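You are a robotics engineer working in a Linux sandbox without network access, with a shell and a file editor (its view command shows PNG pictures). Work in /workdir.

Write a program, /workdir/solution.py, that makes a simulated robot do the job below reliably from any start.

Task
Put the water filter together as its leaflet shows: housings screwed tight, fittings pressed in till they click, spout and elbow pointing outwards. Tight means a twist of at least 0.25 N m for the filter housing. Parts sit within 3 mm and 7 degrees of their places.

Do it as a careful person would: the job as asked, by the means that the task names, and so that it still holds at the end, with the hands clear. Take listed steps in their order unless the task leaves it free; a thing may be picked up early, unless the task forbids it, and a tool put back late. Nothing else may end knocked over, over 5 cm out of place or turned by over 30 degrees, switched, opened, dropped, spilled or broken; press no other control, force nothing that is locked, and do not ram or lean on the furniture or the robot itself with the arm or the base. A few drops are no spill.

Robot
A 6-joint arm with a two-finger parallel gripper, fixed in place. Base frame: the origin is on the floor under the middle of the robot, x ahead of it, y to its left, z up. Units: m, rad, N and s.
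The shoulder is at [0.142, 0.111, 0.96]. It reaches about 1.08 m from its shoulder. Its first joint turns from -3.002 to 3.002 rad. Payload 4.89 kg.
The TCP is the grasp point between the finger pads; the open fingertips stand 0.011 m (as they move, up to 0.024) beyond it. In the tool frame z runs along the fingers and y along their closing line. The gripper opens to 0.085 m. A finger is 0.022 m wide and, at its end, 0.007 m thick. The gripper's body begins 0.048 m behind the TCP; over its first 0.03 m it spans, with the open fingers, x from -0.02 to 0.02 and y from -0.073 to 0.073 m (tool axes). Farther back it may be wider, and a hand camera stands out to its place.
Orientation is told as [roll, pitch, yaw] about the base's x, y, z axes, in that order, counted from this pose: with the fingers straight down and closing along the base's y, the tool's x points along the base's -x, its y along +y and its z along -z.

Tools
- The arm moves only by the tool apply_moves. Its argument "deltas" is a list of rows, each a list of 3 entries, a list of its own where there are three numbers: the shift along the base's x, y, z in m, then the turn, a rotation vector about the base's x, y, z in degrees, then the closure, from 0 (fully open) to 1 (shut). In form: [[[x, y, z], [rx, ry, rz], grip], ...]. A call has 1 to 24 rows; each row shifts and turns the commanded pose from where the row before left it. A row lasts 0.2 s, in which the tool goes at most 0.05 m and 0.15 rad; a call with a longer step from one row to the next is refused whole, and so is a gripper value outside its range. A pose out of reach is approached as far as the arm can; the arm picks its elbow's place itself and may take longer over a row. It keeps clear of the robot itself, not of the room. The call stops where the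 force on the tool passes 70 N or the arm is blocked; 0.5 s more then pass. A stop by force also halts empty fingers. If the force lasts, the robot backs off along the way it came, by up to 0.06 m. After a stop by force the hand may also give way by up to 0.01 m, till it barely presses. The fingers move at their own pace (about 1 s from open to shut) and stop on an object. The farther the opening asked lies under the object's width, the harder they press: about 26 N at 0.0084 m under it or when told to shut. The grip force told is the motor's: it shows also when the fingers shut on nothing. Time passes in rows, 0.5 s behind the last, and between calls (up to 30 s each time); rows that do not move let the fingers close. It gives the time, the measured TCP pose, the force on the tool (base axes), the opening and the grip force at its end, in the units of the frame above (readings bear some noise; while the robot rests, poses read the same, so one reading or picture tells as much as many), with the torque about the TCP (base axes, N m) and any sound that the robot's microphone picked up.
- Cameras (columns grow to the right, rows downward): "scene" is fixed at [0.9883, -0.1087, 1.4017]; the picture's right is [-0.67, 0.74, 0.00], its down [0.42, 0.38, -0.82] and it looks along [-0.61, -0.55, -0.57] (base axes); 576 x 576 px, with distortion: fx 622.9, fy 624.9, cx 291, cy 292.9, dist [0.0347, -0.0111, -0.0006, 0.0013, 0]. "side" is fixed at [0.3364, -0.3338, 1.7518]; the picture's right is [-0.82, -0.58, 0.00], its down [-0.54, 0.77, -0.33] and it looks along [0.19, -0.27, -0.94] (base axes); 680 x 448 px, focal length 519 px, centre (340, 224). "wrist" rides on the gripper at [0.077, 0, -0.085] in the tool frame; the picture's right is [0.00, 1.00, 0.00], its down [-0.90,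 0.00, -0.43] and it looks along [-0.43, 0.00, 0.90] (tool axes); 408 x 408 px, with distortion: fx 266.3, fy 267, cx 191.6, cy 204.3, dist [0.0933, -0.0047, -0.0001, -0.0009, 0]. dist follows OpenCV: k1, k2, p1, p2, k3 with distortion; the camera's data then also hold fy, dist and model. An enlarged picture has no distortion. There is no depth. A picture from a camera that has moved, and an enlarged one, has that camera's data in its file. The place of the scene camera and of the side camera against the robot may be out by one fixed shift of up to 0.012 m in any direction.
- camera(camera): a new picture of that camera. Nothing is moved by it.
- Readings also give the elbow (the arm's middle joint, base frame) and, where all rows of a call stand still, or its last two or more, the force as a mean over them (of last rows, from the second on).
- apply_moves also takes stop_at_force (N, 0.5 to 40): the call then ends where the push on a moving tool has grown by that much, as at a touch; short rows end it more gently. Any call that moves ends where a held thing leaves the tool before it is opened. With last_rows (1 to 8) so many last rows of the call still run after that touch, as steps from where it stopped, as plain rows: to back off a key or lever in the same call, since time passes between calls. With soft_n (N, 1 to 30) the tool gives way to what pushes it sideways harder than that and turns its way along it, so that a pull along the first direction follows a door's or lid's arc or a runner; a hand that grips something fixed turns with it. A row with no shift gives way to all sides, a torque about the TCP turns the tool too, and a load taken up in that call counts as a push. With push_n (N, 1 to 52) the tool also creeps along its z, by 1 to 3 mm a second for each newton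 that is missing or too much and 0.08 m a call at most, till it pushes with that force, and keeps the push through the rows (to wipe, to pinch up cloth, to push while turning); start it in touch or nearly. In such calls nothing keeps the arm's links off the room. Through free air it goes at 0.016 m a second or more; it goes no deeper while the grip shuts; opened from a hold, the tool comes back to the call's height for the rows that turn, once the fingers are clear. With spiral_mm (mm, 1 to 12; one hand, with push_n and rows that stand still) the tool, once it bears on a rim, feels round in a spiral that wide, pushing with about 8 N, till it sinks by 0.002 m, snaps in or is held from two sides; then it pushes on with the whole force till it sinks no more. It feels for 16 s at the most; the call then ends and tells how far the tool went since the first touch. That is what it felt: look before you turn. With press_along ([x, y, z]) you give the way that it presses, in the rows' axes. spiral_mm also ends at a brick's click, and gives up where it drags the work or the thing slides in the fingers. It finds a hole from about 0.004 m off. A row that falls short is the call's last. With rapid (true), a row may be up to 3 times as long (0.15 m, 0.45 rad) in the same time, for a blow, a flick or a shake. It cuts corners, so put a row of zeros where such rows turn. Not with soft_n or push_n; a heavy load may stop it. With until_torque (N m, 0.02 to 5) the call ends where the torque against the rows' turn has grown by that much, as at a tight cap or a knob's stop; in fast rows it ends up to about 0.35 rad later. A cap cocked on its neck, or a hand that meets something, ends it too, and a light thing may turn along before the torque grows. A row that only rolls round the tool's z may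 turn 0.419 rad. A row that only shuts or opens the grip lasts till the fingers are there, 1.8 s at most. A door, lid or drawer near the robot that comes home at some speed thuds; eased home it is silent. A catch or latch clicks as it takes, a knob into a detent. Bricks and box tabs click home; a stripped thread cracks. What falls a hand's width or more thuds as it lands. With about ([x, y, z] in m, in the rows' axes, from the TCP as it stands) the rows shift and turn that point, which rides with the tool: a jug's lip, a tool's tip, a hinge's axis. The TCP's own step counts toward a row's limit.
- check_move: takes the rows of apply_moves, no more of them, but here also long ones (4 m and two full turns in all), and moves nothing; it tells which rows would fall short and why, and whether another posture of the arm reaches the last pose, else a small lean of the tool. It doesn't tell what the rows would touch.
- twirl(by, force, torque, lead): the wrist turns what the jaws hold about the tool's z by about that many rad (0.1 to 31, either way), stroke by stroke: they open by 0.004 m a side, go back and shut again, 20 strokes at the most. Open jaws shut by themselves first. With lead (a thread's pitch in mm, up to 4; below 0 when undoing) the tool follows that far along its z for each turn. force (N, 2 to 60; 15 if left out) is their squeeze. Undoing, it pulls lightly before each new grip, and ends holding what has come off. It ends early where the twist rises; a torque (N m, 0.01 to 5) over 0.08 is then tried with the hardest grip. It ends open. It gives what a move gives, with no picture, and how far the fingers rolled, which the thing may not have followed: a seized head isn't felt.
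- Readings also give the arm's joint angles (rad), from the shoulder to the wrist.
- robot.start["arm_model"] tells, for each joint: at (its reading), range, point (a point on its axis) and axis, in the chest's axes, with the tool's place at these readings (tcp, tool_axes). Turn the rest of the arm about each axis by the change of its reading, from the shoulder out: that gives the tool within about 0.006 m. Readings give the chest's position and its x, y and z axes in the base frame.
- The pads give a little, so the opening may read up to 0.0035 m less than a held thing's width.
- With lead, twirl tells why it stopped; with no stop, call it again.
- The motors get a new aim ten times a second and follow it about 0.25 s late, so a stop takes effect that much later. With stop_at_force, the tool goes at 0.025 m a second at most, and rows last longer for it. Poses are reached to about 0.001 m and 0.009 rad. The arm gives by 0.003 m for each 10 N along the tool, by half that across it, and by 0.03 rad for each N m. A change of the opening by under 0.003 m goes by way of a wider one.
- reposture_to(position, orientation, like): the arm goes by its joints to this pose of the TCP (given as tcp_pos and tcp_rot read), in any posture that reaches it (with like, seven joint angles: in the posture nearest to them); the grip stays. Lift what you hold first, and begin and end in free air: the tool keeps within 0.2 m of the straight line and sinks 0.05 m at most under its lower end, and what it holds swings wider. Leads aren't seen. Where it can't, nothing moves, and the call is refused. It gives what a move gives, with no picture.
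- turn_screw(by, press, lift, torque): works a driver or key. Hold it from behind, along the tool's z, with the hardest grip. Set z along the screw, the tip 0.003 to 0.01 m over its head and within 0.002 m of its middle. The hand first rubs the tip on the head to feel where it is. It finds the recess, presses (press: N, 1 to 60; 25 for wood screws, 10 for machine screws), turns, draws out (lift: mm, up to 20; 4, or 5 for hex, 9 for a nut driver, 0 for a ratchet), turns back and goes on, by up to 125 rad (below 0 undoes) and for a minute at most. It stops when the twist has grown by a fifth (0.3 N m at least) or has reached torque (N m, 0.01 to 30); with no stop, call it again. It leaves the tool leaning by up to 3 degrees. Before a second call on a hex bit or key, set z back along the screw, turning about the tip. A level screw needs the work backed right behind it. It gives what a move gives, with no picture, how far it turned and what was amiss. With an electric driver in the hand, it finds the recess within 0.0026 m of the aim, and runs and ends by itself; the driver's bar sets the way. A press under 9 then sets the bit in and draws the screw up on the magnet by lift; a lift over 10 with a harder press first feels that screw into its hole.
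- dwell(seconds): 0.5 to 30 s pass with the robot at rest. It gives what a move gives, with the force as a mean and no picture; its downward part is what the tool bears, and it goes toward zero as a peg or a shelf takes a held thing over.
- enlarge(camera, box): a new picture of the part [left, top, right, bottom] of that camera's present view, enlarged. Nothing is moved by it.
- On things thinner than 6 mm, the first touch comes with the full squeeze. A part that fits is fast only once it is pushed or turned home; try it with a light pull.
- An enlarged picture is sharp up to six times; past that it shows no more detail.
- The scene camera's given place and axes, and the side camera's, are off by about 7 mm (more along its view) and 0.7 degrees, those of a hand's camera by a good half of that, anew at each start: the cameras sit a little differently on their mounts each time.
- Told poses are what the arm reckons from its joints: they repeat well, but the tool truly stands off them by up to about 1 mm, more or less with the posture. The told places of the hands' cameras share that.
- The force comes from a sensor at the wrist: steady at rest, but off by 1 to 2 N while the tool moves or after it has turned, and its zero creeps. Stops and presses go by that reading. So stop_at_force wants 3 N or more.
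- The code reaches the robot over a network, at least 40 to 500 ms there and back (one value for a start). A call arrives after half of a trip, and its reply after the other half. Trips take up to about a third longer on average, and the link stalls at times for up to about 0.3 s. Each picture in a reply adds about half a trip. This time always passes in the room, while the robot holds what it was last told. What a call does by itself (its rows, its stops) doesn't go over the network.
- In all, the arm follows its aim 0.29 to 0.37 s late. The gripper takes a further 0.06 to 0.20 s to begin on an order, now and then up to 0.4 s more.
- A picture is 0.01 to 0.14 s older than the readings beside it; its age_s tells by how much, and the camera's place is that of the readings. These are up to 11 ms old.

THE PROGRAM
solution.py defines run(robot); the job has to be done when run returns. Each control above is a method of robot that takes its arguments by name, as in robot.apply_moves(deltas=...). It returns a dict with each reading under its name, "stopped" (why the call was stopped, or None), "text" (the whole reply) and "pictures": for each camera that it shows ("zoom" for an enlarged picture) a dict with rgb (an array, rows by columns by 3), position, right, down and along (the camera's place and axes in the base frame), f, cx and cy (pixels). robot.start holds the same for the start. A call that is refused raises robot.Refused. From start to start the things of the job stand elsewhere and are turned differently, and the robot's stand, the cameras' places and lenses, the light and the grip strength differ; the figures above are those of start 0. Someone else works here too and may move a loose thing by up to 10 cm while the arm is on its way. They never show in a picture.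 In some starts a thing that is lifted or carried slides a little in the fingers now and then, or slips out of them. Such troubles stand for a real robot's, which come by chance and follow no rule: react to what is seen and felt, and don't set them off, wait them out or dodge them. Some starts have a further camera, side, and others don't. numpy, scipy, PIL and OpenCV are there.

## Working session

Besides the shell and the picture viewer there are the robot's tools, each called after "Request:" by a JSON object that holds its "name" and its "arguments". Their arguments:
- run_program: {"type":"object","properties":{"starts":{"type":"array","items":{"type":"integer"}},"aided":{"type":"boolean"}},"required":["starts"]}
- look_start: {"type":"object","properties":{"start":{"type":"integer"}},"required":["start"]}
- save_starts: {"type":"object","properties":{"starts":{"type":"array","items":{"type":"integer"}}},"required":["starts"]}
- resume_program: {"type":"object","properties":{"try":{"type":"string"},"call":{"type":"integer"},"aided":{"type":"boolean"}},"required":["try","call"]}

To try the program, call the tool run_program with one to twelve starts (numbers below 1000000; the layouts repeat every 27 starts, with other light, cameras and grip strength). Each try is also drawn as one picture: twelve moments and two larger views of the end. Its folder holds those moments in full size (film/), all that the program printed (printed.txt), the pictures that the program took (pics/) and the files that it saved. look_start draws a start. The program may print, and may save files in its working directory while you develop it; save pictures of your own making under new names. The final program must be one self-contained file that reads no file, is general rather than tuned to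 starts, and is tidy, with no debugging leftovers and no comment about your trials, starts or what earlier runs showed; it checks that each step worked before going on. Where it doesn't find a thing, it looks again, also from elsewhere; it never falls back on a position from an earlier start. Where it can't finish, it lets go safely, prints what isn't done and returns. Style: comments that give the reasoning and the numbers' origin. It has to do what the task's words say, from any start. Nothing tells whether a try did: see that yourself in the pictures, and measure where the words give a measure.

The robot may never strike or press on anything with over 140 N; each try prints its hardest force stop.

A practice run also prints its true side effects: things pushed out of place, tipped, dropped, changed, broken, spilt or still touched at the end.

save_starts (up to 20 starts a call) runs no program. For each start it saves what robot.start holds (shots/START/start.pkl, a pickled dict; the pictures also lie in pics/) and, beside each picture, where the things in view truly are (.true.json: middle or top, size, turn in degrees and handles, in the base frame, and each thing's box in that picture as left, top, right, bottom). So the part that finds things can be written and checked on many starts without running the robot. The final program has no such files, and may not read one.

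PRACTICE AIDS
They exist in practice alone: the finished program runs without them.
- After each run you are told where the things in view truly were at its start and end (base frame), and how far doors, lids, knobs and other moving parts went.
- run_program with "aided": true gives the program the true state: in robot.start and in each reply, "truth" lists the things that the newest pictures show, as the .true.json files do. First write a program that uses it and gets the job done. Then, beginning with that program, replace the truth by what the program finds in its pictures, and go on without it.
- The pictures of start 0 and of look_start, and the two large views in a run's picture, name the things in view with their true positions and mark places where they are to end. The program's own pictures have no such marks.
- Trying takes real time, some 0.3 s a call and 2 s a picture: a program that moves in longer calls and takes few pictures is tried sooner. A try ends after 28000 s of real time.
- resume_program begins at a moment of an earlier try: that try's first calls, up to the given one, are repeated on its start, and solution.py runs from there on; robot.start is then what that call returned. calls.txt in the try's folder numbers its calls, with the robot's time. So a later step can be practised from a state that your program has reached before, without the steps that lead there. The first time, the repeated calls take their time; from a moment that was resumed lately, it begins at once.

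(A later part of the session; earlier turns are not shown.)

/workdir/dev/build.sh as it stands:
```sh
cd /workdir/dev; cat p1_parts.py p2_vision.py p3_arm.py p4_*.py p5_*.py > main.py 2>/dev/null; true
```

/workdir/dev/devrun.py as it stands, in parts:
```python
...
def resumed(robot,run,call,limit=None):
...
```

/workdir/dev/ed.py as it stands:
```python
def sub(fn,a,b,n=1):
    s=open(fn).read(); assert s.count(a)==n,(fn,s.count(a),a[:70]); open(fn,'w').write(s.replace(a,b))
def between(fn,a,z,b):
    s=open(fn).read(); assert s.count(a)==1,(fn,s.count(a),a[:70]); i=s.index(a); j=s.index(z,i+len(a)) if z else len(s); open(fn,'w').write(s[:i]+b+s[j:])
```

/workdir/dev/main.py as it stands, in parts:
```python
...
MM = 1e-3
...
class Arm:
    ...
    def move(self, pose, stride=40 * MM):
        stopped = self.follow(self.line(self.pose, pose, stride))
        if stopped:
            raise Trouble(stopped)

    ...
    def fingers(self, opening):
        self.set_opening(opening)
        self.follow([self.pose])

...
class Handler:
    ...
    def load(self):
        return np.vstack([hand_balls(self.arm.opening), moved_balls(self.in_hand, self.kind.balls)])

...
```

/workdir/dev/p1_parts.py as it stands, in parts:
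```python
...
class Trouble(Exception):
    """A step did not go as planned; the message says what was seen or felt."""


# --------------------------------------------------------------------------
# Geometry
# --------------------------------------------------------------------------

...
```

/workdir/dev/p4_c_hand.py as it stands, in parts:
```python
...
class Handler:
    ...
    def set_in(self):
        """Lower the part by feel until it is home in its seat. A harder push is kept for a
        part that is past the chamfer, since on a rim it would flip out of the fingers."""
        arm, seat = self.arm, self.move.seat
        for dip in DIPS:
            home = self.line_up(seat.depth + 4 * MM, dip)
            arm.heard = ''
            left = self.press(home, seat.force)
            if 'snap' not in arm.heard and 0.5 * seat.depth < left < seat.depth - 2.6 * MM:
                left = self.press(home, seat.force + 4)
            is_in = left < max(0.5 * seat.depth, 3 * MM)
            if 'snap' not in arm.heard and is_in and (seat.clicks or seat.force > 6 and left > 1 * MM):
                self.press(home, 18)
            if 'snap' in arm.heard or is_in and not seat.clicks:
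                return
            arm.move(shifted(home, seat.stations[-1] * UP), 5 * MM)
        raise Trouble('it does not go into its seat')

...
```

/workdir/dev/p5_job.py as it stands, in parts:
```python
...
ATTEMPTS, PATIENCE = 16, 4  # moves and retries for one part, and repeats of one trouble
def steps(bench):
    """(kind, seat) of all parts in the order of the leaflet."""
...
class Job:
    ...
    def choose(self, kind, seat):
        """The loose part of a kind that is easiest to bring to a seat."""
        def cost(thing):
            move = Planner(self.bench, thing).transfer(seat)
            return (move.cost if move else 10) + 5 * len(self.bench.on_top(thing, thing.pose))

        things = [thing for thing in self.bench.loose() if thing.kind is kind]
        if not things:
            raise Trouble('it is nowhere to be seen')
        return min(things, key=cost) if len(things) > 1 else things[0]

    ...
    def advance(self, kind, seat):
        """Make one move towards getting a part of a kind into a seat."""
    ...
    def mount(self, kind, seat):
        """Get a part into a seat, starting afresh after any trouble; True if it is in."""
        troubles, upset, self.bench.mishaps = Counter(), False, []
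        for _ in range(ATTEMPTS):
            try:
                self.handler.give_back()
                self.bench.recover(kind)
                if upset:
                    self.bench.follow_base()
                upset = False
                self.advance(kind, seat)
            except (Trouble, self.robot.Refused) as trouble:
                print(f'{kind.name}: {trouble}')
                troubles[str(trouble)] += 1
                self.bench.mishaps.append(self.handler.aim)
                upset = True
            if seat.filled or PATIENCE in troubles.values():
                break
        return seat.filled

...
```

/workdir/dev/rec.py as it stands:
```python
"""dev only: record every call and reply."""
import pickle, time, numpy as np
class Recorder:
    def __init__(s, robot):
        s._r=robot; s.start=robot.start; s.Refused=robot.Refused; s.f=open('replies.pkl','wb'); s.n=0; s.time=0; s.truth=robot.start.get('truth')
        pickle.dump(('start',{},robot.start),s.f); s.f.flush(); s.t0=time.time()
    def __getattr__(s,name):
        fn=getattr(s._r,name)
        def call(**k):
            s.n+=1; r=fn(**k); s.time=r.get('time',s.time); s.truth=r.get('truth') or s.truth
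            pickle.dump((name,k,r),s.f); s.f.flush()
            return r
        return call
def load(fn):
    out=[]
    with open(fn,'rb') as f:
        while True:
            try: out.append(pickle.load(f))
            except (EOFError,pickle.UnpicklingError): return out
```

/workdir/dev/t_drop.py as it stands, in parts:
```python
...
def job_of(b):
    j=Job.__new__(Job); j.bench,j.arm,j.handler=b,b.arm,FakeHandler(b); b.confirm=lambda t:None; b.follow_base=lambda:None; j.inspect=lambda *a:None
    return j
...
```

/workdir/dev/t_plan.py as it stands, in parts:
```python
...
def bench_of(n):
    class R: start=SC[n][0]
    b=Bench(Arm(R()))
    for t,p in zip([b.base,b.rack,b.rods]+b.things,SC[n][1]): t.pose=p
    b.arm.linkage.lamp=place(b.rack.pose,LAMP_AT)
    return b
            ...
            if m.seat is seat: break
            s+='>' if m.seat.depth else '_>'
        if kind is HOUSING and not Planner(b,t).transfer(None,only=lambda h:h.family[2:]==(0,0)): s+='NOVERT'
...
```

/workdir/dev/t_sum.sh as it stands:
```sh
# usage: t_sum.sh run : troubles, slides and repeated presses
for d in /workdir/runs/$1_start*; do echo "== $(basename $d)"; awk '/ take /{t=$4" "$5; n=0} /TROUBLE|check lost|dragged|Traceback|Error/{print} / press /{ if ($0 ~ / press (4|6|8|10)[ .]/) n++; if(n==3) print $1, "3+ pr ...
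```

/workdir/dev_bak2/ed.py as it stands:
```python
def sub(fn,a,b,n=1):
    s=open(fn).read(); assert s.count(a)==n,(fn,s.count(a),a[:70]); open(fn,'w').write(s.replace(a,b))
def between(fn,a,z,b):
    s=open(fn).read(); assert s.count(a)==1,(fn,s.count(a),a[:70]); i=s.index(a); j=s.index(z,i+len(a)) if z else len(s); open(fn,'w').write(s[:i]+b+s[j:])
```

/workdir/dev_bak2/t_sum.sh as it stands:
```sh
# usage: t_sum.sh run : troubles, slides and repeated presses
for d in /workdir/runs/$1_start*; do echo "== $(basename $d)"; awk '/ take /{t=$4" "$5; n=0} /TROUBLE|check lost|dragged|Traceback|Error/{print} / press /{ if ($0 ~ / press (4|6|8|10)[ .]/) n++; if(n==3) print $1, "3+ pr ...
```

```bash
cd /workdir/dev; python -c "
import pickle; print(sorted(pickle.load(open('scenes.pkl','rb'))))"; sed -i "s/s+='>' if m.seat.depth else '_>'/s+=(m.seat.fixture.kind.name[-4:]+'>') if m.seat.depth else '_>'/" t_plan.py; OMP_NUM_THREADS=1 timeout 560 python t_plan.py $(python -c "
import pickle; print(*sorted(pickle.load(open('scenes.pkl','rb'))))") | grep -o "^[0-9]* \|spou[^ ]*\|[^ ]*FAIL" | tr '\n' ' '; echo; cat d1.txt
```

```text
[0, 1, 2, 3, 4, 6, 7, 8, 10, 11, 12, 13, 14, 15, 16, 27, 28, 29, 30, 31, 32, 33, 34, 35, 36, 37, 38, 39, 40, 41, 42]
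0  spou:2.1(21,20)rack>0.1(0,0) 1  spou:2.4(54,52)lock>1.3(38,38) 2  spou:1.8(39,37)lock>1.3(38,38) 3  spou:1.9(21,20)rack>0.1(0,0) 4  6  7  8  10  spou:1.8(39,37)lock>1.4(38,38) 11  FAIL spou:2.7(37,36)lock>1.3(38,38) 12  spou:1.8(21,20)lock>0.8(15,15) 13  14  FAIL spou:1.8(39,37)rack>0.2(8,8) 15  spou:2.1(46,45)lock>1.3(38,38) 16  27  spou:2.1(20,20)rack>0.1(0,0) 28  spou:2.4(54,52)lock>1.3(38,38) 29  spou:2.1(46,45)lock>1.3(38,38) 30  spou:1.9(20,20)rack>0.1(0,0) 31  32  33  34  35  36  elbo:FAIL 37  spou:1.8(39,37)lock>1.3(38,38) 38  spou:2.5(26,25)lock>2.4(45,45) 39  spou:1.8(21,20)lock>0.8(15,15) 40  41  FAIL spou:1.8(39,37)rack>0.2(8,8) 42  spou:2.1(47,45)lock>1.4(38,38) 
FAIL spout sd13 L15 rack[-243  306] d1.01 tilt92 found no way to take it 3s
spout 39 of 40 116s
```

```bash
cd /workdir/dev; grep -n "class Missing" p*.py; python - <<'E'
from ed import *
sub('p1_parts.py','''    """A step did not go as planned; the message says what was seen or felt."""
''','''    """A step did not go as planned; the message says what was seen or felt."""


class Missing(Trouble):
    """A part did not turn up in a search of the whole bench."""
''')
f='p5_job.py'
sub(f,"raise Trouble('it is nowhere to be seen')","raise Missing('it is nowhere to be seen')")
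sub(f,'''                troubles[str(trouble)] += 1
''','''                troubles[str(trouble)] += 2 if isinstance(trouble, Missing) else 1
''')
sub(f,"PATIENCE in troubles.values():","max(troubles.values(), default=0) >= PATIENCE:")
E
sh build.sh; python -c "import main"; cat ../solution.py; cat > x.py <<'E'
from t_drop import *
for n in (11,14,36,41):
    b=bench_of(n); out=[]
    for kind,seat in steps(b):
        j=job_of(b); ok=False
        for k in range(8):
            try: j.advance(kind,seat)
            except Trouble as e: j.handler.log.append(str(e)); break
            if seat.filled: ok=True; break
        if not ok or len(j.handler.log)>1: out.append((kind.name,ok,j.handler.log))
    print(n,out,flush=True)
E
OMP_NUM_THREADS=1 timeout 500 python x.py
```

```text
import sys; sys.path.insert(0,'/workdir/dev')
import devrun
def run(robot):
    devrun.full(robot)
11 [('seal', True, ['spou3(3)', 'seal0(4)']), ('inlet elbow', True, ['elbo1(1)', 'elbo1(3)', 'elbo1(1)'])]
14 [('seal', True, ['spou1(2)', 'seal0(3)']), ('housing', True, ['hous0(0)', 'hous0(0)']), ('spout', True, ['spou0(1)', 'spou0(0)']), ('inlet elbow', True, ['elbo27(2)', 'elbo1(3)', 'elbo1(1)'])]
36 [('inlet elbow', True, ['shove', 'elbo25(2)', 'elbo1(3)', 'elbo1(1)'])]
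41 [('seal', True, ['spou1(2)', 'seal0(3)']), ('housing', True, ['hous0(0)', 'hous0(0)']), ('spout', True, ['spou0(1)', 'spou0(0)']), ('inlet elbow', True, ['elbo27(2)', 'elbo1(3)', 'elbo1(1)'])]
```

Request:
{"name": "run_program", "arguments": {"starts": [59,60,61,62,63,64,65,66], "aided": true}}

```text
start 59: the program ran to its end; ended at 1601 s after 654 calls; force stops 0; side effects: none; picture: runs/030_start59/film.png
truly, at the start (base frame, m): filter base middle [0.559, 0.439, 0.771], turned 88.0 degrees; housing seal middle [0.714, 0.549, 0.743], turned 115.0 degrees; sediment cartridge middle [0.612, 0.621, 0.789], turned 122.0 degrees; cartridge bung middle [0.634, 0.682, 0.749], turned 73.0 degrees; housing seal middle [0.706, 0.433, 0.743], turned -106.0 degrees; carbon cartridge middle [0.483, 0.612, 0.789], turned -177.0 degrees; cartridge bung middle [0.719, 0.434, 0.749], turned -98.0 degrees; housing seal middle [0.697, 0.35, 0.743], turned -165.0 degrees; mineral cartridge middle [0.511, 0.738, 0.789], turned -102.0 degrees; cartridge bung middle [0.452, 0.458, 0.749], turned 8.0 degrees; filter housing middle [0.515, 0.245, 0.809], turned -112.0 degrees; filter housing middle [0.612, 0.222, 0.809], turned 156.0 degrees; filter housing middle [0.728, 0.233, 0.809], turned -173.0 degrees; inlet elbow middle [0.452, 0.389, 0.749], turned 148.0 degrees; pressure meter middle [0.398, 0.199, 0.76], turned 118.0 degrees; flush stopper middle [0.444, 0.289, 0.756], turned -118.0 degrees
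truly, at the end (base frame, m): filter base middle [0.558, 0.439, 0.771], turned 87.0 degrees; housing seal middle [0.535, 0.527, 0.771], turned 82.0 degrees; sediment cartridge middle [0.527, 0.352, 0.837], turned 124.0 degrees; cartridge bung middle [0.53, 0.44, 0.886], turned 30.0 degrees; housing seal middle [0.53, 0.44, 0.771], turned -82.0 degrees; carbon cartridge middle [0.53, 0.44, 0.837], turned 160.0 degrees; cartridge bung middle [0.535, 0.528, 0.886], turned -127.0 degrees; housing seal middle [0.526, 0.352, 0.771], turned -169.0 degrees; mineral cartridge middle [0.535, 0.528, 0.837], turned -107.0 degrees; cartridge bung middle [0.528, 0.351, 0.886], turned -4.0 degrees; filter housing middle [0.527, 0.352, 0.844], turned -118.0 degrees; filter housing middle [0.531, 0.44, 0.844], turned 153.0 degrees; filter housing middle [0.535, 0.528, 0.844], turned -150.0 degrees; inlet elbow middle [0.592, 0.319, 0.79], turned 87.0 degrees; pressure meter middle [0.595, 0.382, 0.789], turned -32.0 degrees; flush stopper middle [0.598, 0.437, 0.785], turned 63.0 degrees
valve: a valve seems to have moved
The filter is assembled.
sim 1601 real 1332

start 60: the program ran to its end; ended at 1318 s after 540 calls; force stops 0; side effects: none; picture: runs/030_start60/film.png
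truly, at the start (base frame, m): filter base middle [0.486, -0.603, 0.771], turned -179.0 degrees; housing seal middle [0.491, -0.751, 0.743], turned -113.0 degrees; sediment cartridge middle [0.526, -0.497, 0.789], turned -94.0 degrees; cartridge bung middle [0.502, -0.383, 0.749], turned 31.0 degrees; housing seal middle [0.398, -0.743, 0.743], turned 140.0 degrees; carbon cartridge middle [0.772, -0.776, 0.789], turned -39.0 degrees; cartridge bung middle [0.627, -0.438, 0.761], turned -102.0 degrees; housing seal middle [0.258, -0.77, 0.743], turned -60.0 degrees; mineral cartridge middle [0.752, -0.517, 0.789], turned 120.0 degrees; cartridge bung middle [0.361, -0.407, 0.749], turned -77.0 degrees; filter housing middle [0.28, -0.558, 0.809], turned 179.0 degrees; filter housing middle [0.218, -0.65, 0.809], turned 163.0 degrees; filter housing middle [0.173, -0.466, 0.809], turned -160.0 degrees; inlet elbow middle [0.688, -0.479, 0.749], turned 124.0 degrees; pressure meter middle [0.303, -0.684, 0.76], turned -33.0 degrees; flush stopper middle [0.297, -0.504, 0.756], turned -169.0 degrees
truly, at the end (base frame, m): filter base middle [0.486, -0.604, 0.771], turned 180.0 degrees; housing seal middle [0.486, -0.631, 0.771], turned -113.0 degrees; sediment cartridge middle [0.574, -0.631, 0.837], turned -91.0 degrees; housing seal middle [0.574, -0.631, 0.771], turned 158.0 degrees; carbon cartridge middle [0.487, -0.631, 0.837], turned -51.0 degrees; cartridge bung middle [0.399, -0.631, 0.886], turned -128.0 degrees; housing seal middle [0.398, -0.63, 0.771], turned -30.0 degrees; mineral cartridge middle [0.399, -0.631, 0.837], turned 93.0 degrees; cartridge bung middle [0.486, -0.63, 0.886], turned -46.0 degrees; filter housing middle [0.486, -0.631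, 0.844], turned -173.0 degrees; filter housing middle [0.398, -0.63, 0.844], turned 171.0 degrees; filter housing middle [0.574, -0.631, 0.844], turned -139.0 degrees; inlet elbow middle [0.605, -0.564, 0.79], turned -180.0 degrees; pressure meter middle [0.542, -0.564, 0.789], turned -38.0 degrees; flush stopper middle [0.487, -0.564, 0.785], turned 177.0 degrees; valve spindle middle [0.432, -0.564, 0.787], turned 103.0 degrees
inlet elbow: it has slid too far in the fingers
The filter is assembled.
sim 1318 real 1145

start 61: the program ran to its end; ended at 1310 s after 566 calls; force stops 0; side effects: none; picture: runs/030_start61/film.png
truly, at the start (base frame, m): filter base middle [0.374, -0.585, 0.771], turned 177.0 degrees; housing seal middle [0.682, -0.495, 0.743], turned -100.0 degrees; sediment cartridge middle [0.363, -0.722, 0.789], turned 150.0 degrees; cartridge bung middle [0.327, -0.386, 0.749], turned -35.0 degrees; housing seal middle [0.178, -0.839, 0.743], turned -70.0 degrees; carbon cartridge middle [0.634, -0.416, 0.789], turned -4.0 degrees; cartridge bung middle [0.69, -0.674, 0.749], turned -171.0 degrees; housing seal middle [0.258, -0.727, 0.743], turned 178.0 degrees; mineral cartridge middle [0.571, -0.555, 0.789], turned -154.0 degrees; cartridge bung middle [0.436, -0.479, 0.749], turned -164.0 degrees; filter housing middle [0.154, -0.473, 0.809], turned -167.0 degrees; filter housing middle [0.147, -0.597, 0.809], turned -63.0 degrees; filter housing middle [0.178, -0.679, 0.809], turned 179.0 degrees; inlet elbow middle [0.675, -0.576, 0.749], turned 8.0 degrees; pressure meter middle [0.18, -0.385, 0.76], turned 163.0 degrees; flush stopper middle [0.475, -0.388, 0.756], turned -7.0 degrees
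truly, at the end (base frame, m): filter base middle [0.374, -0.584, 0.771], turned 175.0 degrees; housing seal middle [0.372, -0.61, 0.771], turned -152.0 degrees; sediment cartridge middle [0.46, -0.618, 0.837], turned 161.0 degrees; cartridge bung middle [0.459, -0.618, 0.886], turned -8.0 degrees; housing seal middle [0.284, -0.604, 0.771], turned 14.0 degrees; carbon cartridge middle [0.372, -0.611, 0.837], turned -31.0 degrees; cartridge bung middle [0.283, -0.604, 0.886], turned 145.0 degrees; housing seal middle [0.459, -0.618, 0.771], turned -170.0 degrees; mineral cartridge middle [0.284, -0.605, 0.837], turned -170.0 degrees; cartridge bung middle [0.372, -0.611, 0.886], turned -150.0 degrees; filter housing middle [0.372, -0.611, 0.844], turned -149.0 degrees; filter housing middle [0.284, -0.604, 0.844], turned -35.0 degrees; filter housing middle [0.459, -0.618, 0.844], turned 163.0 degrees; inlet elbow middle [0.495, -0.554, 0.789], turned 174.0 degrees; pressure meter middle [0.432, -0.549, 0.789], turned -158.0 degrees; flush stopper middle [0.377, -0.544, 0.785], turned -22.0 degrees
housing: stopped in row 8: the held thing left the tool; the commanded pose is now the measured one
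The filter is assembled.
sim 1310 real 1140

start 62: the program ran to its end; ended at 1279 s after 556 calls; force stops 0; side effects: none; picture: runs/030_start62/film.png
truly, at the start (base frame, m): filter base middle [0.547, 0.476, 0.771], turned 91.0 degrees; housing seal middle [0.535, 0.671, 0.743], turned 52.0 degrees; sediment cartridge middle [0.653, 0.466, 0.789], turned -87.0 degrees; cartridge bung middle [0.468, 0.709, 0.749], turned -47.0 degrees; housing seal middle [0.695, 0.384, 0.743], turned -136.0 degrees; carbon cartridge middle [0.666, 0.719, 0.789], turned -161.0 degrees; cartridge bung middle [0.431, 0.338, 0.749], turned 133.0 degrees; housing seal middle [0.719, 0.292, 0.743], turned 100.0 degrees; mineral cartridge middle [0.385, 0.733, 0.789], turned 32.0 degrees; cartridge bung middle [0.332, 0.295, 0.749], turned -139.0 degrees; filter housing middle [0.459, 0.2, 0.809], turned -124.0 degrees; filter housing middle [0.564, 0.162, 0.809], turned -137.0 degrees; filter housing middle [0.785, 0.21, 0.809], turned 174.0 degrees; inlet elbow middle [0.498, 0.305, 0.749], turned -156.0 degrees; pressure meter middle [0.331, 0.398, 0.76], turned 102.0 degrees; flush stopper middle [0.444, 0.26, 0.749], turned -112.0 degrees
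truly, at the end (base frame, m): filter base middle [0.543, 0.475, 0.771], turned 89.0 degrees; housing seal middle [0.518, 0.563, 0.771], turned 31.0 degrees; sediment cartridge middle [0.514, 0.388, 0.837], turned -90.0 degrees; cartridge bung middle [0.516, 0.475, 0.886], turned -61.0 degrees; housing seal middle [0.516, 0.475, 0.771], turned -93.0 degrees; carbon cartridge middle [0.516, 0.475, 0.837], turned -174.0 degrees; cartridge bung middle [0.519, 0.563, 0.886], turned -174.0 degrees; housing seal middle [0.514, 0.387, 0.771], turned 127.0 degrees; mineral cartridge middle [0.518, 0.564, 0.837], turned 19.0 degrees; cartridge bung middle [0.514, 0.388, 0.886], turned -137.0 degrees; filter housing middle [0.514, 0.387, 0.844], turned -124.0 degrees; filter housing middle [0.516, 0.475, 0.844], turned -122.0 degrees; filter housing middle [0.518, 0.563, 0.844], turned -165.0 degrees; inlet elbow middle [0.58, 0.356, 0.79], turned 88.0 degrees; pressure meter middle [0.582, 0.419, 0.789], turned -153.0 degrees; flush stopper middle [0.583, 0.474, 0.785], turned 40.0 degrees
seal: a seal seems to have moved
The filter is assembled.
sim 1279 real 1125

start 63: the program ran to its end; ended at 1349 s after 629 calls; force stops 0; side effects: none; picture: runs/030_start63/film.png
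truly, at the start (base frame, m): filter base middle [0.5, -0.343, 0.771], turned -135.0 degrees; housing seal middle [0.633, -0.382, 0.743], turned -15.0 degrees; sediment cartridge middle [0.557, -0.071, 0.789], turned 25.0 degrees; cartridge bung middle [0.742, -0.229, 0.749], turned 86.0 degrees; housing seal middle [0.574, -0.442, 0.743], turned -143.0 degrees; carbon cartridge middle [0.661, -0.14, 0.789], turned -106.0 degrees; cartridge bung middle [0.728, -0.169, 0.749], turned 89.0 degrees; housing seal middle [0.544, -0.555, 0.743], turned -144.0 degrees; mineral cartridge middle [0.842, -0.276, 0.789], turned 51.0 degrees; cartridge bung middle [0.326, -0.228, 0.749], turned -54.0 degrees; filter housing middle [0.214, -0.418, 0.809], turned 107.0 degrees; filter housing middle [0.333, -0.454, 0.809], turned -56.0 degrees; filter housing middle [0.477, -0.613, 0.809], turned 140.0 degrees; inlet elbow middle [0.497, -0.175, 0.749], turned 4.0 degrees; pressure meter middle [0.321, -0.355, 0.76], turned -109.0 degrees; flush stopper middle [0.471, -0.237, 0.756], turned 12.0 degrees
truly, at the end (base frame, m): filter base middle [0.498, -0.34, 0.771], turned -136.0 degrees; housing seal middle [0.517, -0.36, 0.771], turned -3.0 degrees; sediment cartridge middle [0.58, -0.298, 0.837], turned -2.0 degrees; cartridge bung middle [0.579, -0.298, 0.886], turned 69.0 degrees; housing seal middle [0.58, -0.298, 0.771], turned -86.0 degrees; carbon cartridge middle [0.518, -0.36, 0.837], turned -120.0 degrees; cartridge bung middle [0.517, -0.359, 0.886], turned 69.0 degrees; housing seal middle [0.454, -0.421, 0.771], turned -116.0 degrees; mineral cartridge middle [0.454, -0.421, 0.837], turned 25.0 degrees; cartridge bung middle [0.454, -0.422, 0.886], turned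 -56.0 degrees; filter housing middle [0.58, -0.298, 0.844], turned 129.0 degrees; filter housing middle [0.454, -0.421, 0.844], turned -80.0 degrees; filter housing middle [0.517, -0.36, 0.844], turned 138.0 degrees; inlet elbow middle [0.555, -0.229, 0.79], turned -135.0 degrees; pressure meter middle [0.51, -0.273, 0.789], turned 43.0 degrees; flush stopper middle [0.47, -0.312, 0.785], turned 24.0 degrees
seal: it does not go into its seat
The filter is assembled.
sim 1349 real 1201

start 64: the program ran to its end; ended at 1536 s after 609 calls; force stops 0; side effects: none; picture: runs/030_start64/film.png
truly, at the start (base frame, m): filter base middle [0.454, -0.636, 0.771], turned -177.0 degrees; housing seal middle [0.536, -0.806, 0.743], turned 174.0 degrees; sediment cartridge middle [0.721, -0.717, 0.789], turned -92.0 degrees; cartridge bung middle [0.719, -0.554, 0.749], turned -103.0 degrees; housing seal middle [0.462, -0.783, 0.743], turned -178.0 degrees; carbon cartridge middle [0.656, -0.682, 0.789], turned -154.0 degrees; cartridge bung middle [0.28, -0.58, 0.749], turned -123.0 degrees; housing seal middle [0.24, -0.826, 0.743], turned -21.0 degrees; mineral cartridge middle [0.669, -0.589, 0.789], turned 2.0 degrees; cartridge bung middle [0.475, -0.789, 0.75], turned 29.0 degrees; filter housing middle [0.212, -0.541, 0.809], turned 112.0 degrees; filter housing middle [0.207, -0.636, 0.809], turned -5.0 degrees; filter housing middle [0.336, -0.805, 0.809], turned 57.0 degrees; inlet elbow middle [0.427, -0.775, 0.75], turned -106.0 degrees; pressure meter middle [0.256, -0.463, 0.76], turned 119.0 degrees; flush stopper middle [0.222, -0.738, 0.756], turned 166.0 degrees
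truly, at the end (base frame, m): filter base middle [0.454, -0.634, 0.771], turned -179.0 degrees; housing seal middle [0.454, -0.66, 0.771], turned 158.0 degrees; sediment cartridge middle [0.543, -0.659, 0.837], turned -111.0 degrees; cartridge bung middle [0.543, -0.659, 0.886], turned -116.0 degrees; housing seal middle [0.367, -0.662, 0.771], turned -175.0 degrees; carbon cartridge middle [0.454, -0.661, 0.837], turned -178.0 degrees; cartridge bung middle [0.455, -0.661, 0.886], turned -42.0 degrees; housing seal middle [0.542, -0.659, 0.771], turned 41.0 degrees; mineral cartridge middle [0.366, -0.663, 0.837], turned -21.0 degrees; cartridge bung middle [0.366, -0.662, 0.886], turned 4.0 degrees; filter housing middle [0.542, -0.659, 0.844], turned 133.0 degrees; filter housing middle [0.454, -0.661, 0.844], turned 16.0 degrees; filter housing middle [0.366, -0.662, 0.844], turned 70.0 degrees; inlet elbow middle [0.571, -0.592, 0.79], turned -179.0 degrees; pressure meter middle [0.508, -0.593, 0.789], turned 29.0 degrees; flush stopper middle [0.453, -0.594, 0.785], turned 161.0 degrees
The filter is assembled.
sim 1536 real 1268

start 65: the program ran to its end; ended at 1492 s after 601 calls; force stops 0; side effects: none; picture: runs/030_start65/film.png
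truly, at the start (base frame, m): filter base middle [0.483, -0.62, 0.771], turned -176.0 degrees; housing seal middle [0.617, -0.78, 0.743], turned 100.0 degrees; sediment cartridge middle [0.803, -0.497, 0.789], turned -87.0 degrees; cartridge bung middle [0.698, -0.509, 0.749], turned 131.0 degrees; housing seal middle [0.511, -0.786, 0.743], turned -175.0 degrees; carbon cartridge middle [0.672, -0.656, 0.789], turned -60.0 degrees; cartridge bung middle [0.291, -0.399, 0.749], turned 132.0 degrees; housing seal middle [0.427, -0.785, 0.743], turned 0.0 degrees; mineral cartridge middle [0.75, -0.614, 0.789], turned 95.0 degrees; cartridge bung middle [0.581, -0.395, 0.749], turned 59.0 degrees; filter housing middle [0.264, -0.476, 0.809], turned 10.0 degrees; filter housing middle [0.283, -0.66, 0.809], turned 150.0 degrees; filter housing middle [0.321, -0.771, 0.809], turned -97.0 degrees; inlet elbow middle [0.368, -0.488, 0.749], turned -29.0 degrees; pressure meter middle [0.555, -0.472, 0.76], turned -176.0 degrees; flush stopper middle [0.264, -0.579, 0.756], turned -30.0 degrees
truly, at the end (base frame, m): filter base middle [0.484, -0.618, 0.771], turned -177.0 degrees; housing seal middle [0.397, -0.648, 0.771], turned 92.0 degrees; sediment cartridge middle [0.573, -0.64, 0.837], turned -96.0 degrees; cartridge bung middle [0.572, -0.64, 0.886], turned 87.0 degrees; housing seal middle [0.486, -0.644, 0.771], turned -172.0 degrees; carbon cartridge middle [0.486, -0.644, 0.837], turned -83.0 degrees; cartridge bung middle [0.398, -0.648, 0.886], turned 115.0 degrees; housing seal middle [0.573, -0.64, 0.771], turned 3.0 degrees; mineral cartridge middle [0.397, -0.648, 0.837], turned 70.0 degrees; cartridge bung middle [0.485, -0.644, 0.886], turned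 71.0 degrees; filter housing middle [0.397, -0.649, 0.844], turned 20.0 degrees; filter housing middle [0.485, -0.644, 0.844], turned 159.0 degrees; filter housing middle [0.573, -0.64, 0.844], turned -91.0 degrees; inlet elbow middle [0.6, -0.572, 0.79], turned -177.0 degrees; pressure meter middle [0.537, -0.575, 0.789], turned -19.0 degrees; flush stopper middle [0.482, -0.578, 0.785], turned -38.0 degrees
bung: stopped in row 9: the held thing left the tool; the commanded pose is now the measured one
The filter is assembled.
sim 1492 real 1266

start 66: the program ran to its end; ended at 1176 s after 548 calls; force stops 0; side effects: none; picture: runs/030_start66/film.png
truly, at the start (base frame, m): filter base middle [0.55, 0.445, 0.771], turned -90.0 degrees; housing seal middle [0.698, 0.507, 0.743], turned -135.0 degrees; sediment cartridge middle [0.475, 0.691, 0.789], turned -110.0 degrees; cartridge bung middle [0.649, 0.596, 0.749], turned -16.0 degrees; housing seal middle [0.729, 0.191, 0.743], turned -62.0 degrees; carbon cartridge middle [0.569, 0.69, 0.789], turned -115.0 degrees; cartridge bung middle [0.568, 0.625, 0.749], turned 31.0 degrees; housing seal middle [0.732, 0.395, 0.743], turned -70.0 degrees; mineral cartridge middle [0.413, 0.716, 0.789], turned 1.0 degrees; cartridge bung middle [0.566, 0.213, 0.749], turned 100.0 degrees; filter housing middle [0.459, 0.206, 0.809], turned -142.0 degrees; filter housing middle [0.734, 0.277, 0.809], turned -106.0 degrees; filter housing middle [0.632, 0.252, 0.809], turned -86.0 degrees; inlet elbow middle [0.442, 0.614, 0.749], turned -177.0 degrees; pressure meter middle [0.344, 0.317, 0.76], turned 103.0 degrees; flush stopper middle [0.513, 0.273, 0.756], turned 147.0 degrees
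truly, at the end (base frame, m): filter base middle [0.549, 0.446, 0.771], turned -90.0 degrees; housing seal middle [0.577, 0.533, 0.771], turned -135.0 degrees; sediment cartridge middle [0.577, 0.534, 0.837], turned -103.0 degrees; cartridge bung middle [0.576, 0.445, 0.886], turned 12.0 degrees; housing seal middle [0.576, 0.358, 0.771], turned 178.0 degrees; carbon cartridge middle [0.576, 0.445, 0.837], turned -131.0 degrees; cartridge bung middle [0.577, 0.534, 0.886], turned 14.0 degrees; housing seal middle [0.576, 0.445, 0.771], turned -56.0 degrees; mineral cartridge middle [0.575, 0.358, 0.837], turned -39.0 degrees; cartridge bung middle [0.575, 0.357, 0.886], turned -42.0 degrees; filter housing middle [0.576, 0.445, 0.844], turned -138.0 degrees; filter housing middle [0.577, 0.533, 0.844], turned -95.0 degrees; filter housing middle [0.575, 0.357, 0.844], turned -82.0 degrees; inlet elbow middle [0.51, 0.564, 0.79], turned -91.0 degrees; pressure meter middle [0.51, 0.501, 0.789], turned 71.0 degrees; flush stopper middle [0.509, 0.446, 0.785], turned 76.0 degrees
The filter is assembled.
sim 1176 real 1106
```

```bash
cd /workdir/dev; sh t_sum.sh 030; grep -n "bung" ../runs/030_start60/log.txt | grep "inspect\|MOUNT"; grep -A12 "take bung" ../runs/030_start60/log.txt | grep inspect
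```

```text
== 030_start59
 466 1182 check lost ['valve']
 466 1182 TROUBLE in take a valve seems to have moved
 620 1535 watch best 0.88 slid [-0.5 -1.3 -4.3] [0.5 -0.3 1.8] open 35.6 err[-1.2 -1.0 -1.1] tilt 1/0
== 030_start60
 470 1169 TROUBLE in line_up it has slid too far in the fingers
== 030_start61
 279 556 TROUBLE in bring stopped in row 8: the held thing left the tool; the commanded pose is now the measured one
533 3+ presses inlet elbow
 552 1286 watch best 0.70 slid [-0.2 1.3 -4.2] [6.3 -0.3 1.5] open 35.7 err[-0.7 -3.1 -2.8] tilt 7/1
== 030_start62
 68 124 check lost ['seal']
 68 124 TROUBLE in take a seal seems to have moved
 522 1216 watch best 0.90 slid [-0.2 -1.3 -4.6] [0.8 -0.2 1.8] open 35.5 err[-0.5 -1.3 -2.8] tilt 1/0
== 030_start63
 76 132 watch best 0.81 slid [-0.1 0.1 -2.8] [-0.2 -0.1 -0.1] open 54.0 err[0.0 0.1 -1.4] tilt 1/0
89 3+ presses seal cost
 130 201 TROUBLE in set_in it does not go into its seat
 132 205 TROUBLE in bring stopped in row 12: the held thing left the tool; the commanded pose is now the measured one
 369 640 watch best 0.78 slid [0.2 0.1 -11.6] [0.1 -0.1 0.2] open 55.2 err[-1.1 0.6 -0.6] tilt 0/1
 555 1200 dragged inlet elbow [27.5 27.6 -0.0] [27.5 27.6 0.0]
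 594 1287 watch best 0.75 slid [0.4 0.5 -2.4] [1.5 -1.6 2.0] open 35.6 err[0.1 0.7 -0.1] tilt 2/2
== 030_start64
143 3+ presses bung cost
== 030_start65
158 3+ presses seal cost
 250 534 TROUBLE in bring stopped in row 9: the held thing left the tool; the commanded pose is now the measured one
 452 1148 watch best 0.71 slid [-0.1 0.1 -2.6] [0.4 -0.4 -0.1] open 32.8 err[0.5 -0.1 0.1] tilt 0/2
 522 1312 watch best 0.73 slid [-1.2 -1.1 2.2] [-0.1 1.4 1.7] open 12.0 
 567 1424 watch best 0.77 slid [-1.5 0.8 -5.3] [0.5 0.7 3.5] open 35.6 err[-0.5 0.6 -1.1] tilt 1/1
== 030_start66
 168 292 watch best 0.79 slid [0.0 0.1 -5.9] [-0.1 0.2 -0.5] open 35.9 err[-0.2 0.4 -1.3] tilt 0/0
 469 1028 watch best 0.72 slid [0.9 -1.6 -14.0] [-1.8 -0.1 1.1] open 11.8 
86: 219  455 MOUNT bung True real 459
95: 242  504 MOUNT bung True real 497
104: 265  552 MOUNT bung True real 537
 219  455   inspect ok best 0.93 err[-1.1 -0.6 0.3] tilt 0/0
 242  504   inspect ok best 0.94 err[-1.1 -1.2 0.3] tilt 0/0
 265  552   inspect ok best 0.95 err[-2.0 0.2 0.3] tilt 0/0
```

View /workdir/runs/030_start60/film.png

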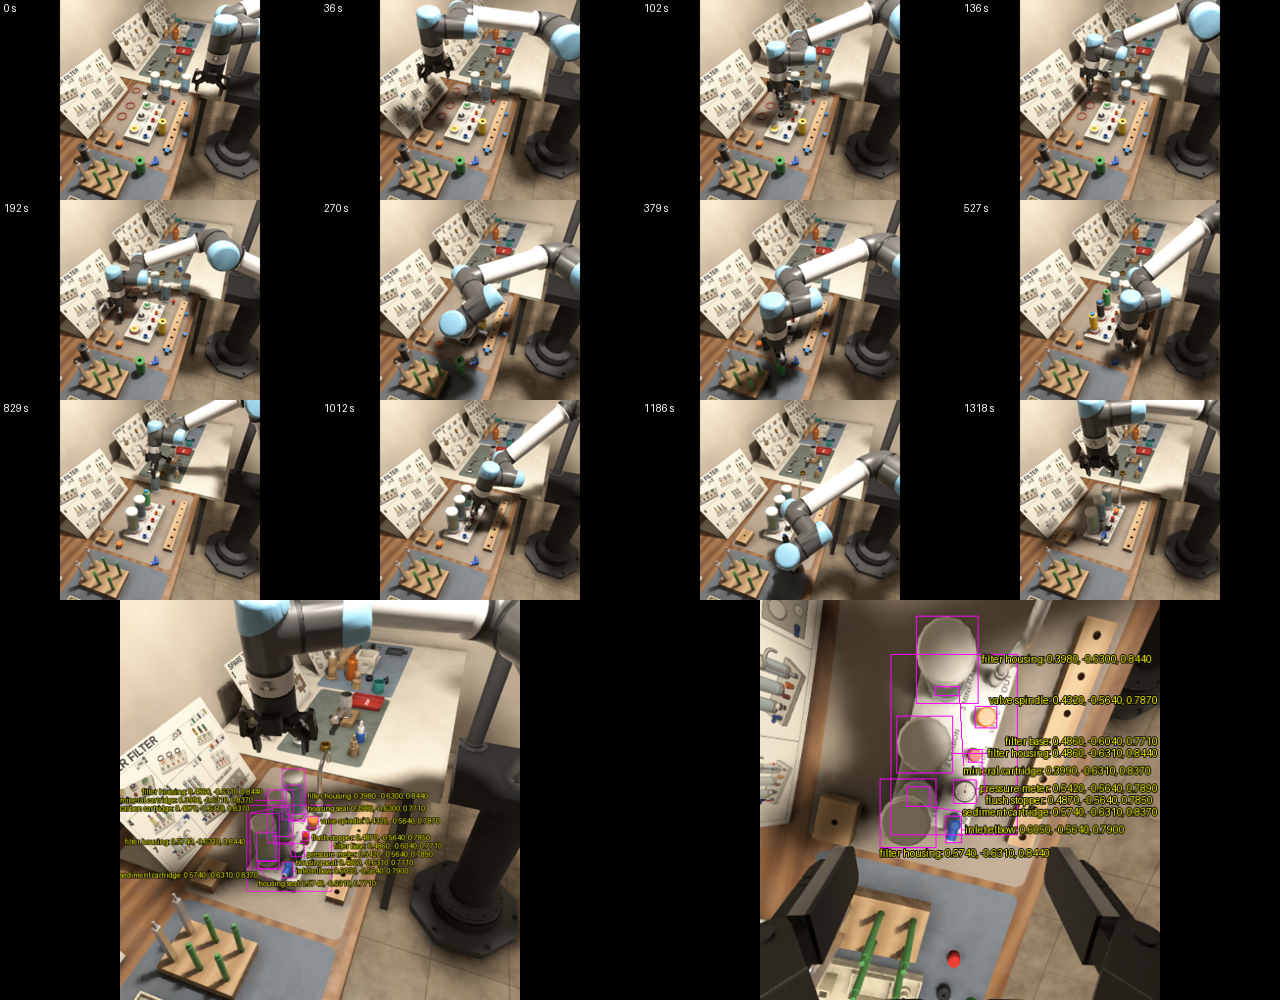

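```bash
cd /workdir/runs; p(){ echo "== $1"; awk -v a=$2 -v b=$3 '$1>=a && $1<=b' 030_start$1/log.txt | grep -v " sight \|INIT" | sed 's/  */ /g' | cut -c1-170; }; p 63 62 175; p 64 120 165; p 65 135 170
```

```text
== 63
 65 115 study seal True best 0.91 moved[-0.0 -0.1 -0.0]err[-0.2 0.9 -0.2] tilt 0/0
 65 115 take seal cost 1.6 0,0,0,0 lean 0,0 play 0.006 -> ('filter base', '[-88.0 27.0 28.0]')
 73 127 hover [-0.3 -0.0] open 54.0/54.5 settle [0.2 -0.3 0.0] [-0.6 -0.3 0.3] score 0.89 err[-0.3 0.6 -1.2] tilt 1/1
 76 132 watch best 0.81 slid [-0.1 0.1 -2.8] [-0.2 -0.1 -0.1] open 54.0 err[0.0 0.1 -1.4] tilt 1/0
 79 137 press 4 left [-0.2 -0.3 17.8] F [0.5 -0.2 -0.5] []
 81 138 watch best 0.81 slid [0.0 0.0 0.0] [0.0 0.0 0.0] open 54.0 err[-0.1 -0.0 -1.5] tilt 0/1
 84 143 press 4 left [0.2 0.4 18.0] F [-0.2 -0.2 0.5] []
 86 145 watch best 0.82 slid [0.0 0.0 0.0] [0.0 0.0 0.0] open 54.0 err[-0.6 0.1 -0.7] tilt 0/1
 89 149 press 4 left [0.4 -0.3 18.4] F [1.2 0.0 -0.1] []
 91 151 watch best 0.81 slid [0.0 0.0 0.0] [0.0 0.0 0.0] open 54.0 err[0.1 0.6 -1.5] tilt 0/1
 94 156 press 4 left [-0.4 1.0 19.0] F [-0.3 0.0 -0.2] []
 96 157 watch best 0.81 slid [0.0 0.0 0.0] [0.0 0.0 0.0] open 54.0 err[-0.6 0.9 -0.8] tilt 0/1
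 99 161 press 4 left [-0.3 -0.1 20.6] F [0.1 -0.3 0.8] []
 101 163 watch best 0.81 slid [0.0 0.0 0.0] [0.0 0.0 0.0] open 54.0 err[-0.7 0.5 -1.2] tilt 0/1
 104 168 press 4 left [-0.4 0.2 17.9] F [0.2 -0.3 0.2] []
 106 170 watch best 0.82 slid [0.0 0.0 0.0] [0.0 0.0 0.0] open 54.0 err[-0.4 0.4 -1.1] tilt 0/1
 109 174 press 4 left [1.2 0.4 17.9] F [0.3 -0.3 0.2] []
 111 176 watch best 0.80 slid [0.0 0.0 0.0] [0.0 0.0 0.0] open 54.0 err[-0.1 0.4 -1.0] tilt 0/1
 114 180 press 4 left [-0.5 -0.7 18.4] F [0.1 -0.5 0.8] []
 116 182 watch best 0.82 slid [0.0 0.0 0.0] [0.0 0.0 0.0] open 54.0 err[0.1 0.9 -1.4] tilt 0/1
 119 187 press 4 left [-0.2 1.3 18.3] F [0.1 1.4 0.5] []
 121 188 watch best 0.81 slid [0.0 0.0 0.0] [0.0 0.0 0.0] open 54.0 err[-0.1 0.5 -0.7] tilt 0/1
 124 193 press 4 left [0.3 -0.2 19.8] F [-0.3 -0.2 0.4] []
 126 194 watch best 0.80 slid [0.0 0.0 0.0] [0.0 0.0 0.0] open 54.0 err[-0.0 0.4 -1.5] tilt 0/1
 129 199 press 4 left [0.1 1.1 20.3] F [-0.1 -0.5 1.0] []
 130 201 TROUBLE in set_in it does not go into its seat
 132 205 TROUBLE in bring stopped in row 12: the held thing left the tool; the commanded pose is now the measured one
 147 225 study seal True best 0.91 moved[-0.1 0.0 0.0]err[0.2 1.1 -0.2] tilt 0/0
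 147 225 search; lost: []
 151 233 base best 0.73 [-0.3 -0.2] -0.0 err[-0.5 0.3 0.0] tilt 0/0
 155 247 study seal True best 0.86 moved[0.0 -0.1 0.0]err[0.2 1.0 -0.2] tilt 0/0
 155 247 take seal cost 1.7 0,0,0,0 lean 0,0 play 0.006 -> ('filter base', '[-88.0 27.0 28.0]')
 163 257 hover [-0.3 0.3] open 54.3/54.5 settle [0.1 -0.2 0.0] [-0.4 -0.3 0.5] score 0.92 err[0.1 1.1 -1.2] tilt 0/0
 166 263 watch best 0.82 slid [0.0 0.0 0.0] [0.0 0.0 0.0] open 54.3 err[0.0 1.0 -0.9] tilt 0/0
 169 270 press 4 left [-0.2 -0.2 0.6] F [-0.1 0.1 -0.2] []
 173 275 inspect ok best 0.92 err[-0.2 0.5 -0.2] tilt 0/0
 173 275 MOUNT seal True real 329
== 64
 127 273 hover [-1.0 0.3] open 21.6/21.8 settle [0.2 -0.2 0.0] [-0.1 -0.2 -0.3] score 0.84 err[-0.2 -0.7 -0.5] tilt 62/68
 130 281 watch best 0.83 slid [0.0 0.0 0.0] [0.0 0.0 0.0] open 21.6 err[-0.9 -0.3 -0.2] tilt 0/6
 133 287 press 6 left [-0.9 0.4 8.1] F [0.2 0.2 0.1] []
 135 288 watch best 0.83 slid [0.0 0.0 0.0] [0.0 0.0 0.0] open 21.6 err[-1.2 -0.2 0.0] tilt 0/5
 138 294 press 6 left [-1.3 1.2 8.5] F [-0.1 -0.6 0.9] []
 140 296 watch best 0.84 slid [0.0 0.0 0.0] [0.0 0.0 0.0] open 21.6 err[-0.4 -0.1 -0.1] tilt 0/6
 143 303 press 6 left [0.0 0.4 1.0] F [0.3 -0.7 1.5] []
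 149 318 study seal True best 0.88 moved[0.0 -0.0 0.0]err[-0.3 -0.7 -0.2] tilt 0/0
 153 328 study inlet elbow True best 0.75 moved[-1.0 0.4 0.6]err[0.1 -0.7 0.1] tilt 97/94
 153 328 take inlet elbow cost 0.5 1,270,90,0 lean 8,0 play 0.006 -> ('rack', '[258.3 350.3 9.4]')
 161 349 hover [-0.6 0.0] open 35.5/35.5 settle [0.0 0.4 -0.1] [0.3 0.2 -0.8] score 0.76 err[-0.3 -0.2 -0.0] tilt 96/94
 164 357 watch best 0.74 slid [0.0 0.0 0.0] [0.0 0.0 0.0] open 35.5 err[0.1 0.5 0.1] tilt 90/88
== 65
 137 299 study seal True best 0.87 moved[0.1 0.1 0.0]err[1.2 -0.7 -0.2] tilt 0/0
 137 299 take seal cost 3.7 0,0,-15,10 lean 15,15 play 0.006 -> ('filter base', '[88.0 27.0 28.0]')
 146 318 hover [-0.6 0.0] open 54.8/54.5 settle [0.9 -0.8 -0.0] [-0.8 -0.2 0.2] score 0.84 err[1.5 -1.5 -1.3] tilt 1/0
 149 324 watch best 0.45 slid [-0.1 0.0 0.4] [-2.4 -0.1 -1.0] open 54.0 err[0.4 1.6 -1.4] tilt 2/2
 152 330 press 4 left [-0.3 1.1 16.7] F [0.2 -0.2 0.0] []
 153 332 press 8 left [-0.5 1.2 15.9] F [0.1 0.5 0.2] []
 155 334 watch best 0.50 slid [0.0 0.0 0.0] [0.0 0.0 0.0] open 54.0 err[0.1 1.5 -1.5] tilt 1/5
 158 340 press 4 left [-0.6 1.3 17.1] F [0.2 -0.1 0.4] []
 159 342 press 8 left [-0.2 1.4 15.8] F [0.3 -0.1 -0.2] []
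 161 344 watch best 0.47 slid [-0.1 0.1 0.4] [4.7 0.5 0.4] open 54.0 err[0.0 1.8 -1.0] tilt 4/8
 164 352 press 4 left [-0.2 1.3 1.2] F [0.1 -0.4 1.0] []
 168 359 inspect ok best 0.90 err[0.7 -0.6 -0.3] tilt 0/0
 168 359 MOUNT seal True real 380
```

```bash
cd /workdir/runs; p(){ echo "== $1"; awk -v a=$2 -v b=$3 '$1>=a && $1<=b' 030_start$1/log.txt | grep -v " sight \|INIT" | sed 's/  */ /g' | cut -c1-170; }; p 61 505 570; p 60 450 540
```

```text
== 61
 508 1195 study inlet elbow True best 0.80 moved[0.2 -0.6 -0.0]err[1.0 0.2 0.4] tilt 90/90
 508 1195 take inlet elbow cost 2.5 1,90,-60,0 lean 30,60 play 0.006 -> ('rack', '[0.0 0.0 6.8]')
 516 1212 hover [-0.5 0.5] open 35.7/35.5 settle [-0.1 -0.3 0.0] [0.1 -0.0 -0.6] score 0.75 err[0.5 0.3 0.5] tilt 90/90
 520 1222 watch best 0.83 slid [0.0 0.0 0.0] [0.0 0.0 0.0] open 35.7 err[0.4 0.8 0.0] tilt 0/1
 523 1227 press 6 left [-0.4 -0.6 15.4] F [0.8 -0.9 0.6] []
 525 1228 watch best 0.81 slid [0.0 0.0 0.0] [0.0 0.0 0.0] open 35.7 err[0.3 0.7 0.1] tilt 0/1
 528 1234 press 6 left [-0.5 -0.8 15.5] F [0.4 -0.5 -0.3] []
 530 1235 watch best 0.82 slid [0.0 0.0 0.0] [0.0 0.0 0.0] open 35.7 err[0.4 0.6 -0.1] tilt 1/1
 533 1243 press 6 left [-0.7 0.0 0.3] F [0.3 0.3 0.7] []
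 540 1258 study inlet elbow True best 0.73 moved[-0.3 -2.5 -0.0]err[0.5 -0.5 0.1] tilt 0/0
 540 1258 take inlet elbow cost 1.5 1,270,-15,0 lean 15,15 play 0.006 -> ('filter base', '[-110.0 -40.0 29.0]')
 548 1276 hover [0.2 1.0] open 35.7/35.5 settle [-0.4 0.2 -0.0] [0.4 0.8 0.7] score 0.81 err[0.3 0.8 -0.9] tilt 1/1
 552 1286 watch best 0.70 slid [-0.2 1.3 -4.2] [6.3 -0.3 1.5] open 35.7 err[-0.7 -3.1 -2.8] tilt 7/1
 555 1294 press 10 left [-0.8 -2.2 -1.7] F [0.6 -4.8 0.7] []
 556 1296 press 18 left [-0.9 -2.6 -6.0] F [-1.0 -4.2 -2.4] ['snap']
 560 1302 inspect ok best 0.80 err[0.2 0.5 0.3] tilt 0/0
 560 1302 MOUNT inlet elbow True real 1135
== 60
 453 1130 inspect ok best 0.86 
 453 1130 MOUNT spout True real 1003
 457 1142 study inlet elbow True best 0.84 moved[0.5 0.3 -0.6]err[-0.6 -0.9 -0.2] tilt 86/90
 457 1142 take inlet elbow cost 3.1 1,90,-60,-4 lean 27,60 play 0.006 -> ('rack', '[0.0 0.0 6.8]')
 465 1159 hover [-0.0 0.3] open 35.6/35.5 settle [0.0 -0.0 0.0] [-0.1 -0.0 -0.0] score 0.75 err[-0.6 -0.8 -0.2] tilt 86/91
 469 1169 watch best 0.83 slid [0.2 0.3 0.3] [2.2 0.4 -3.7] open 35.6 err[-0.5 -0.5 -0.4] tilt 2/5
 470 1169 TROUBLE in line_up it has slid too far in the fingers
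 474 1180 watch best 0.86 slid [0.0 0.0 0.0] [0.0 0.0 0.0] open 35.6 err[0.3 -0.6 -0.3] tilt 86/89
 476 1184 press 4.0 left [-0.2 -0.7 1.3] F [0.4 0.2 0.5] []
 487 1197 base best 0.87 [0.0 0.0] 0.0 err[-0.6 -0.9 -0.0] tilt 0/0
 491 1208 study inlet elbow True best 0.84 moved[0.2 -0.2 -0.0]err[-0.4 -1.2 -0.2] tilt 86/90
 491 1208 take inlet elbow cost 3.1 1,90,-60,-4 lean 27,60 play 0.006 -> ('rack', '[52.0 0.0 6.8]')
 499 1224 hover [-0.1 0.5] open 35.6/35.5 settle [-0.0 -0.1 0.0] [-0.1 -0.0 0.4] score 0.76 err[-0.5 -1.0 -0.2] tilt 86/91
 503 1235 watch best 0.88 slid [0.0 0.0 0.0] [0.0 0.0 0.0] open 35.6 err[-0.0 -0.6 0.5] tilt 0/5
 506 1242 press 6 left [-0.0 0.6 0.8] F [0.0 -0.2 0.4] []
 514 1262 study inlet elbow True best 0.88 moved[-0.0 -2.1 -0.0]err[-1.0 -0.3 0.1] tilt 0/0
 514 1262 take inlet elbow cost 2.0 1,90,22,-7 lean 22,22 play 0.006 -> ('filter base', '[-110.0 -40.0 29.0]')
 522 1279 hover [0.1 0.2] open 35.6/35.5 settle [0.1 -0.2 0.0] [0.3 0.5 -0.6] score 0.85 err[-0.8 -0.3 -0.9] tilt 1/0
 526 1290 watch best 0.85 slid [0.0 0.0 0.0] [0.0 0.0 0.0] open 35.6 err[-1.1 -0.5 0.0] tilt 0/0
 529 1298 press 10 left [-0.5 0.5 -0.3] F [0.2 0.0 1.2] ['snap']
 534 1309 inspect ok best 0.88 err[-1.0 -1.7 -0.7] tilt 0/0
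 534 1309 MOUNT inlet elbow True real 1139
```

```bash
cd /workdir/dev; python - <<'E'
from ed import *
f='p4_c_hand.py'
sub(f,'''        part that is past the chamfer, since on a rim it would flip out of the fingers."""
        arm, seat = self.arm, self.move.seat
''','''        part that is past the chamfers, which are 2.4 mm deep together, since on the rim it
        would flip out of the fingers."""
        arm, seat = self.arm, self.move.seat
        rim = seat.depth
''')
sub(f,'''            if 'snap' not in arm.heard and 0.5 * seat.depth < left < seat.depth - 2.6 * MM:
''','''            rim = min(max(rim, left), seat.depth + 1 * MM)
            if 'snap' not in arm.heard and 0.5 * seat.depth < left < rim - 2.4 * MM:
''')
E
sh build.sh; cat > ../solution.py <<'E'
import sys; sys.path.insert(0,'/workdir/dev')
import devrun
def run(robot):
    devrun.resumed(robot,'030_start63',62,1)
E
python - <<'E'
from rec import load
print([(s['n'],s['tag']) for s in load('/workdir/runs/030_start63/states.pkl') if s['tag'] in('begin','mounted')][:4])
E
```

```text
[(61, 'begin'), (173, 'mounted'), (173, 'begin'), (196, 'mounted')]
```

```bash
cd /workdir; sed -i "s/'030_start63',62,1/'030_start63',61,1/" solution.py; cat solution.py
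```

```text
import sys; sys.path.insert(0,'/workdir/dev')
import devrun
def run(robot):
    devrun.resumed(robot,'030_start63',61,1)
```

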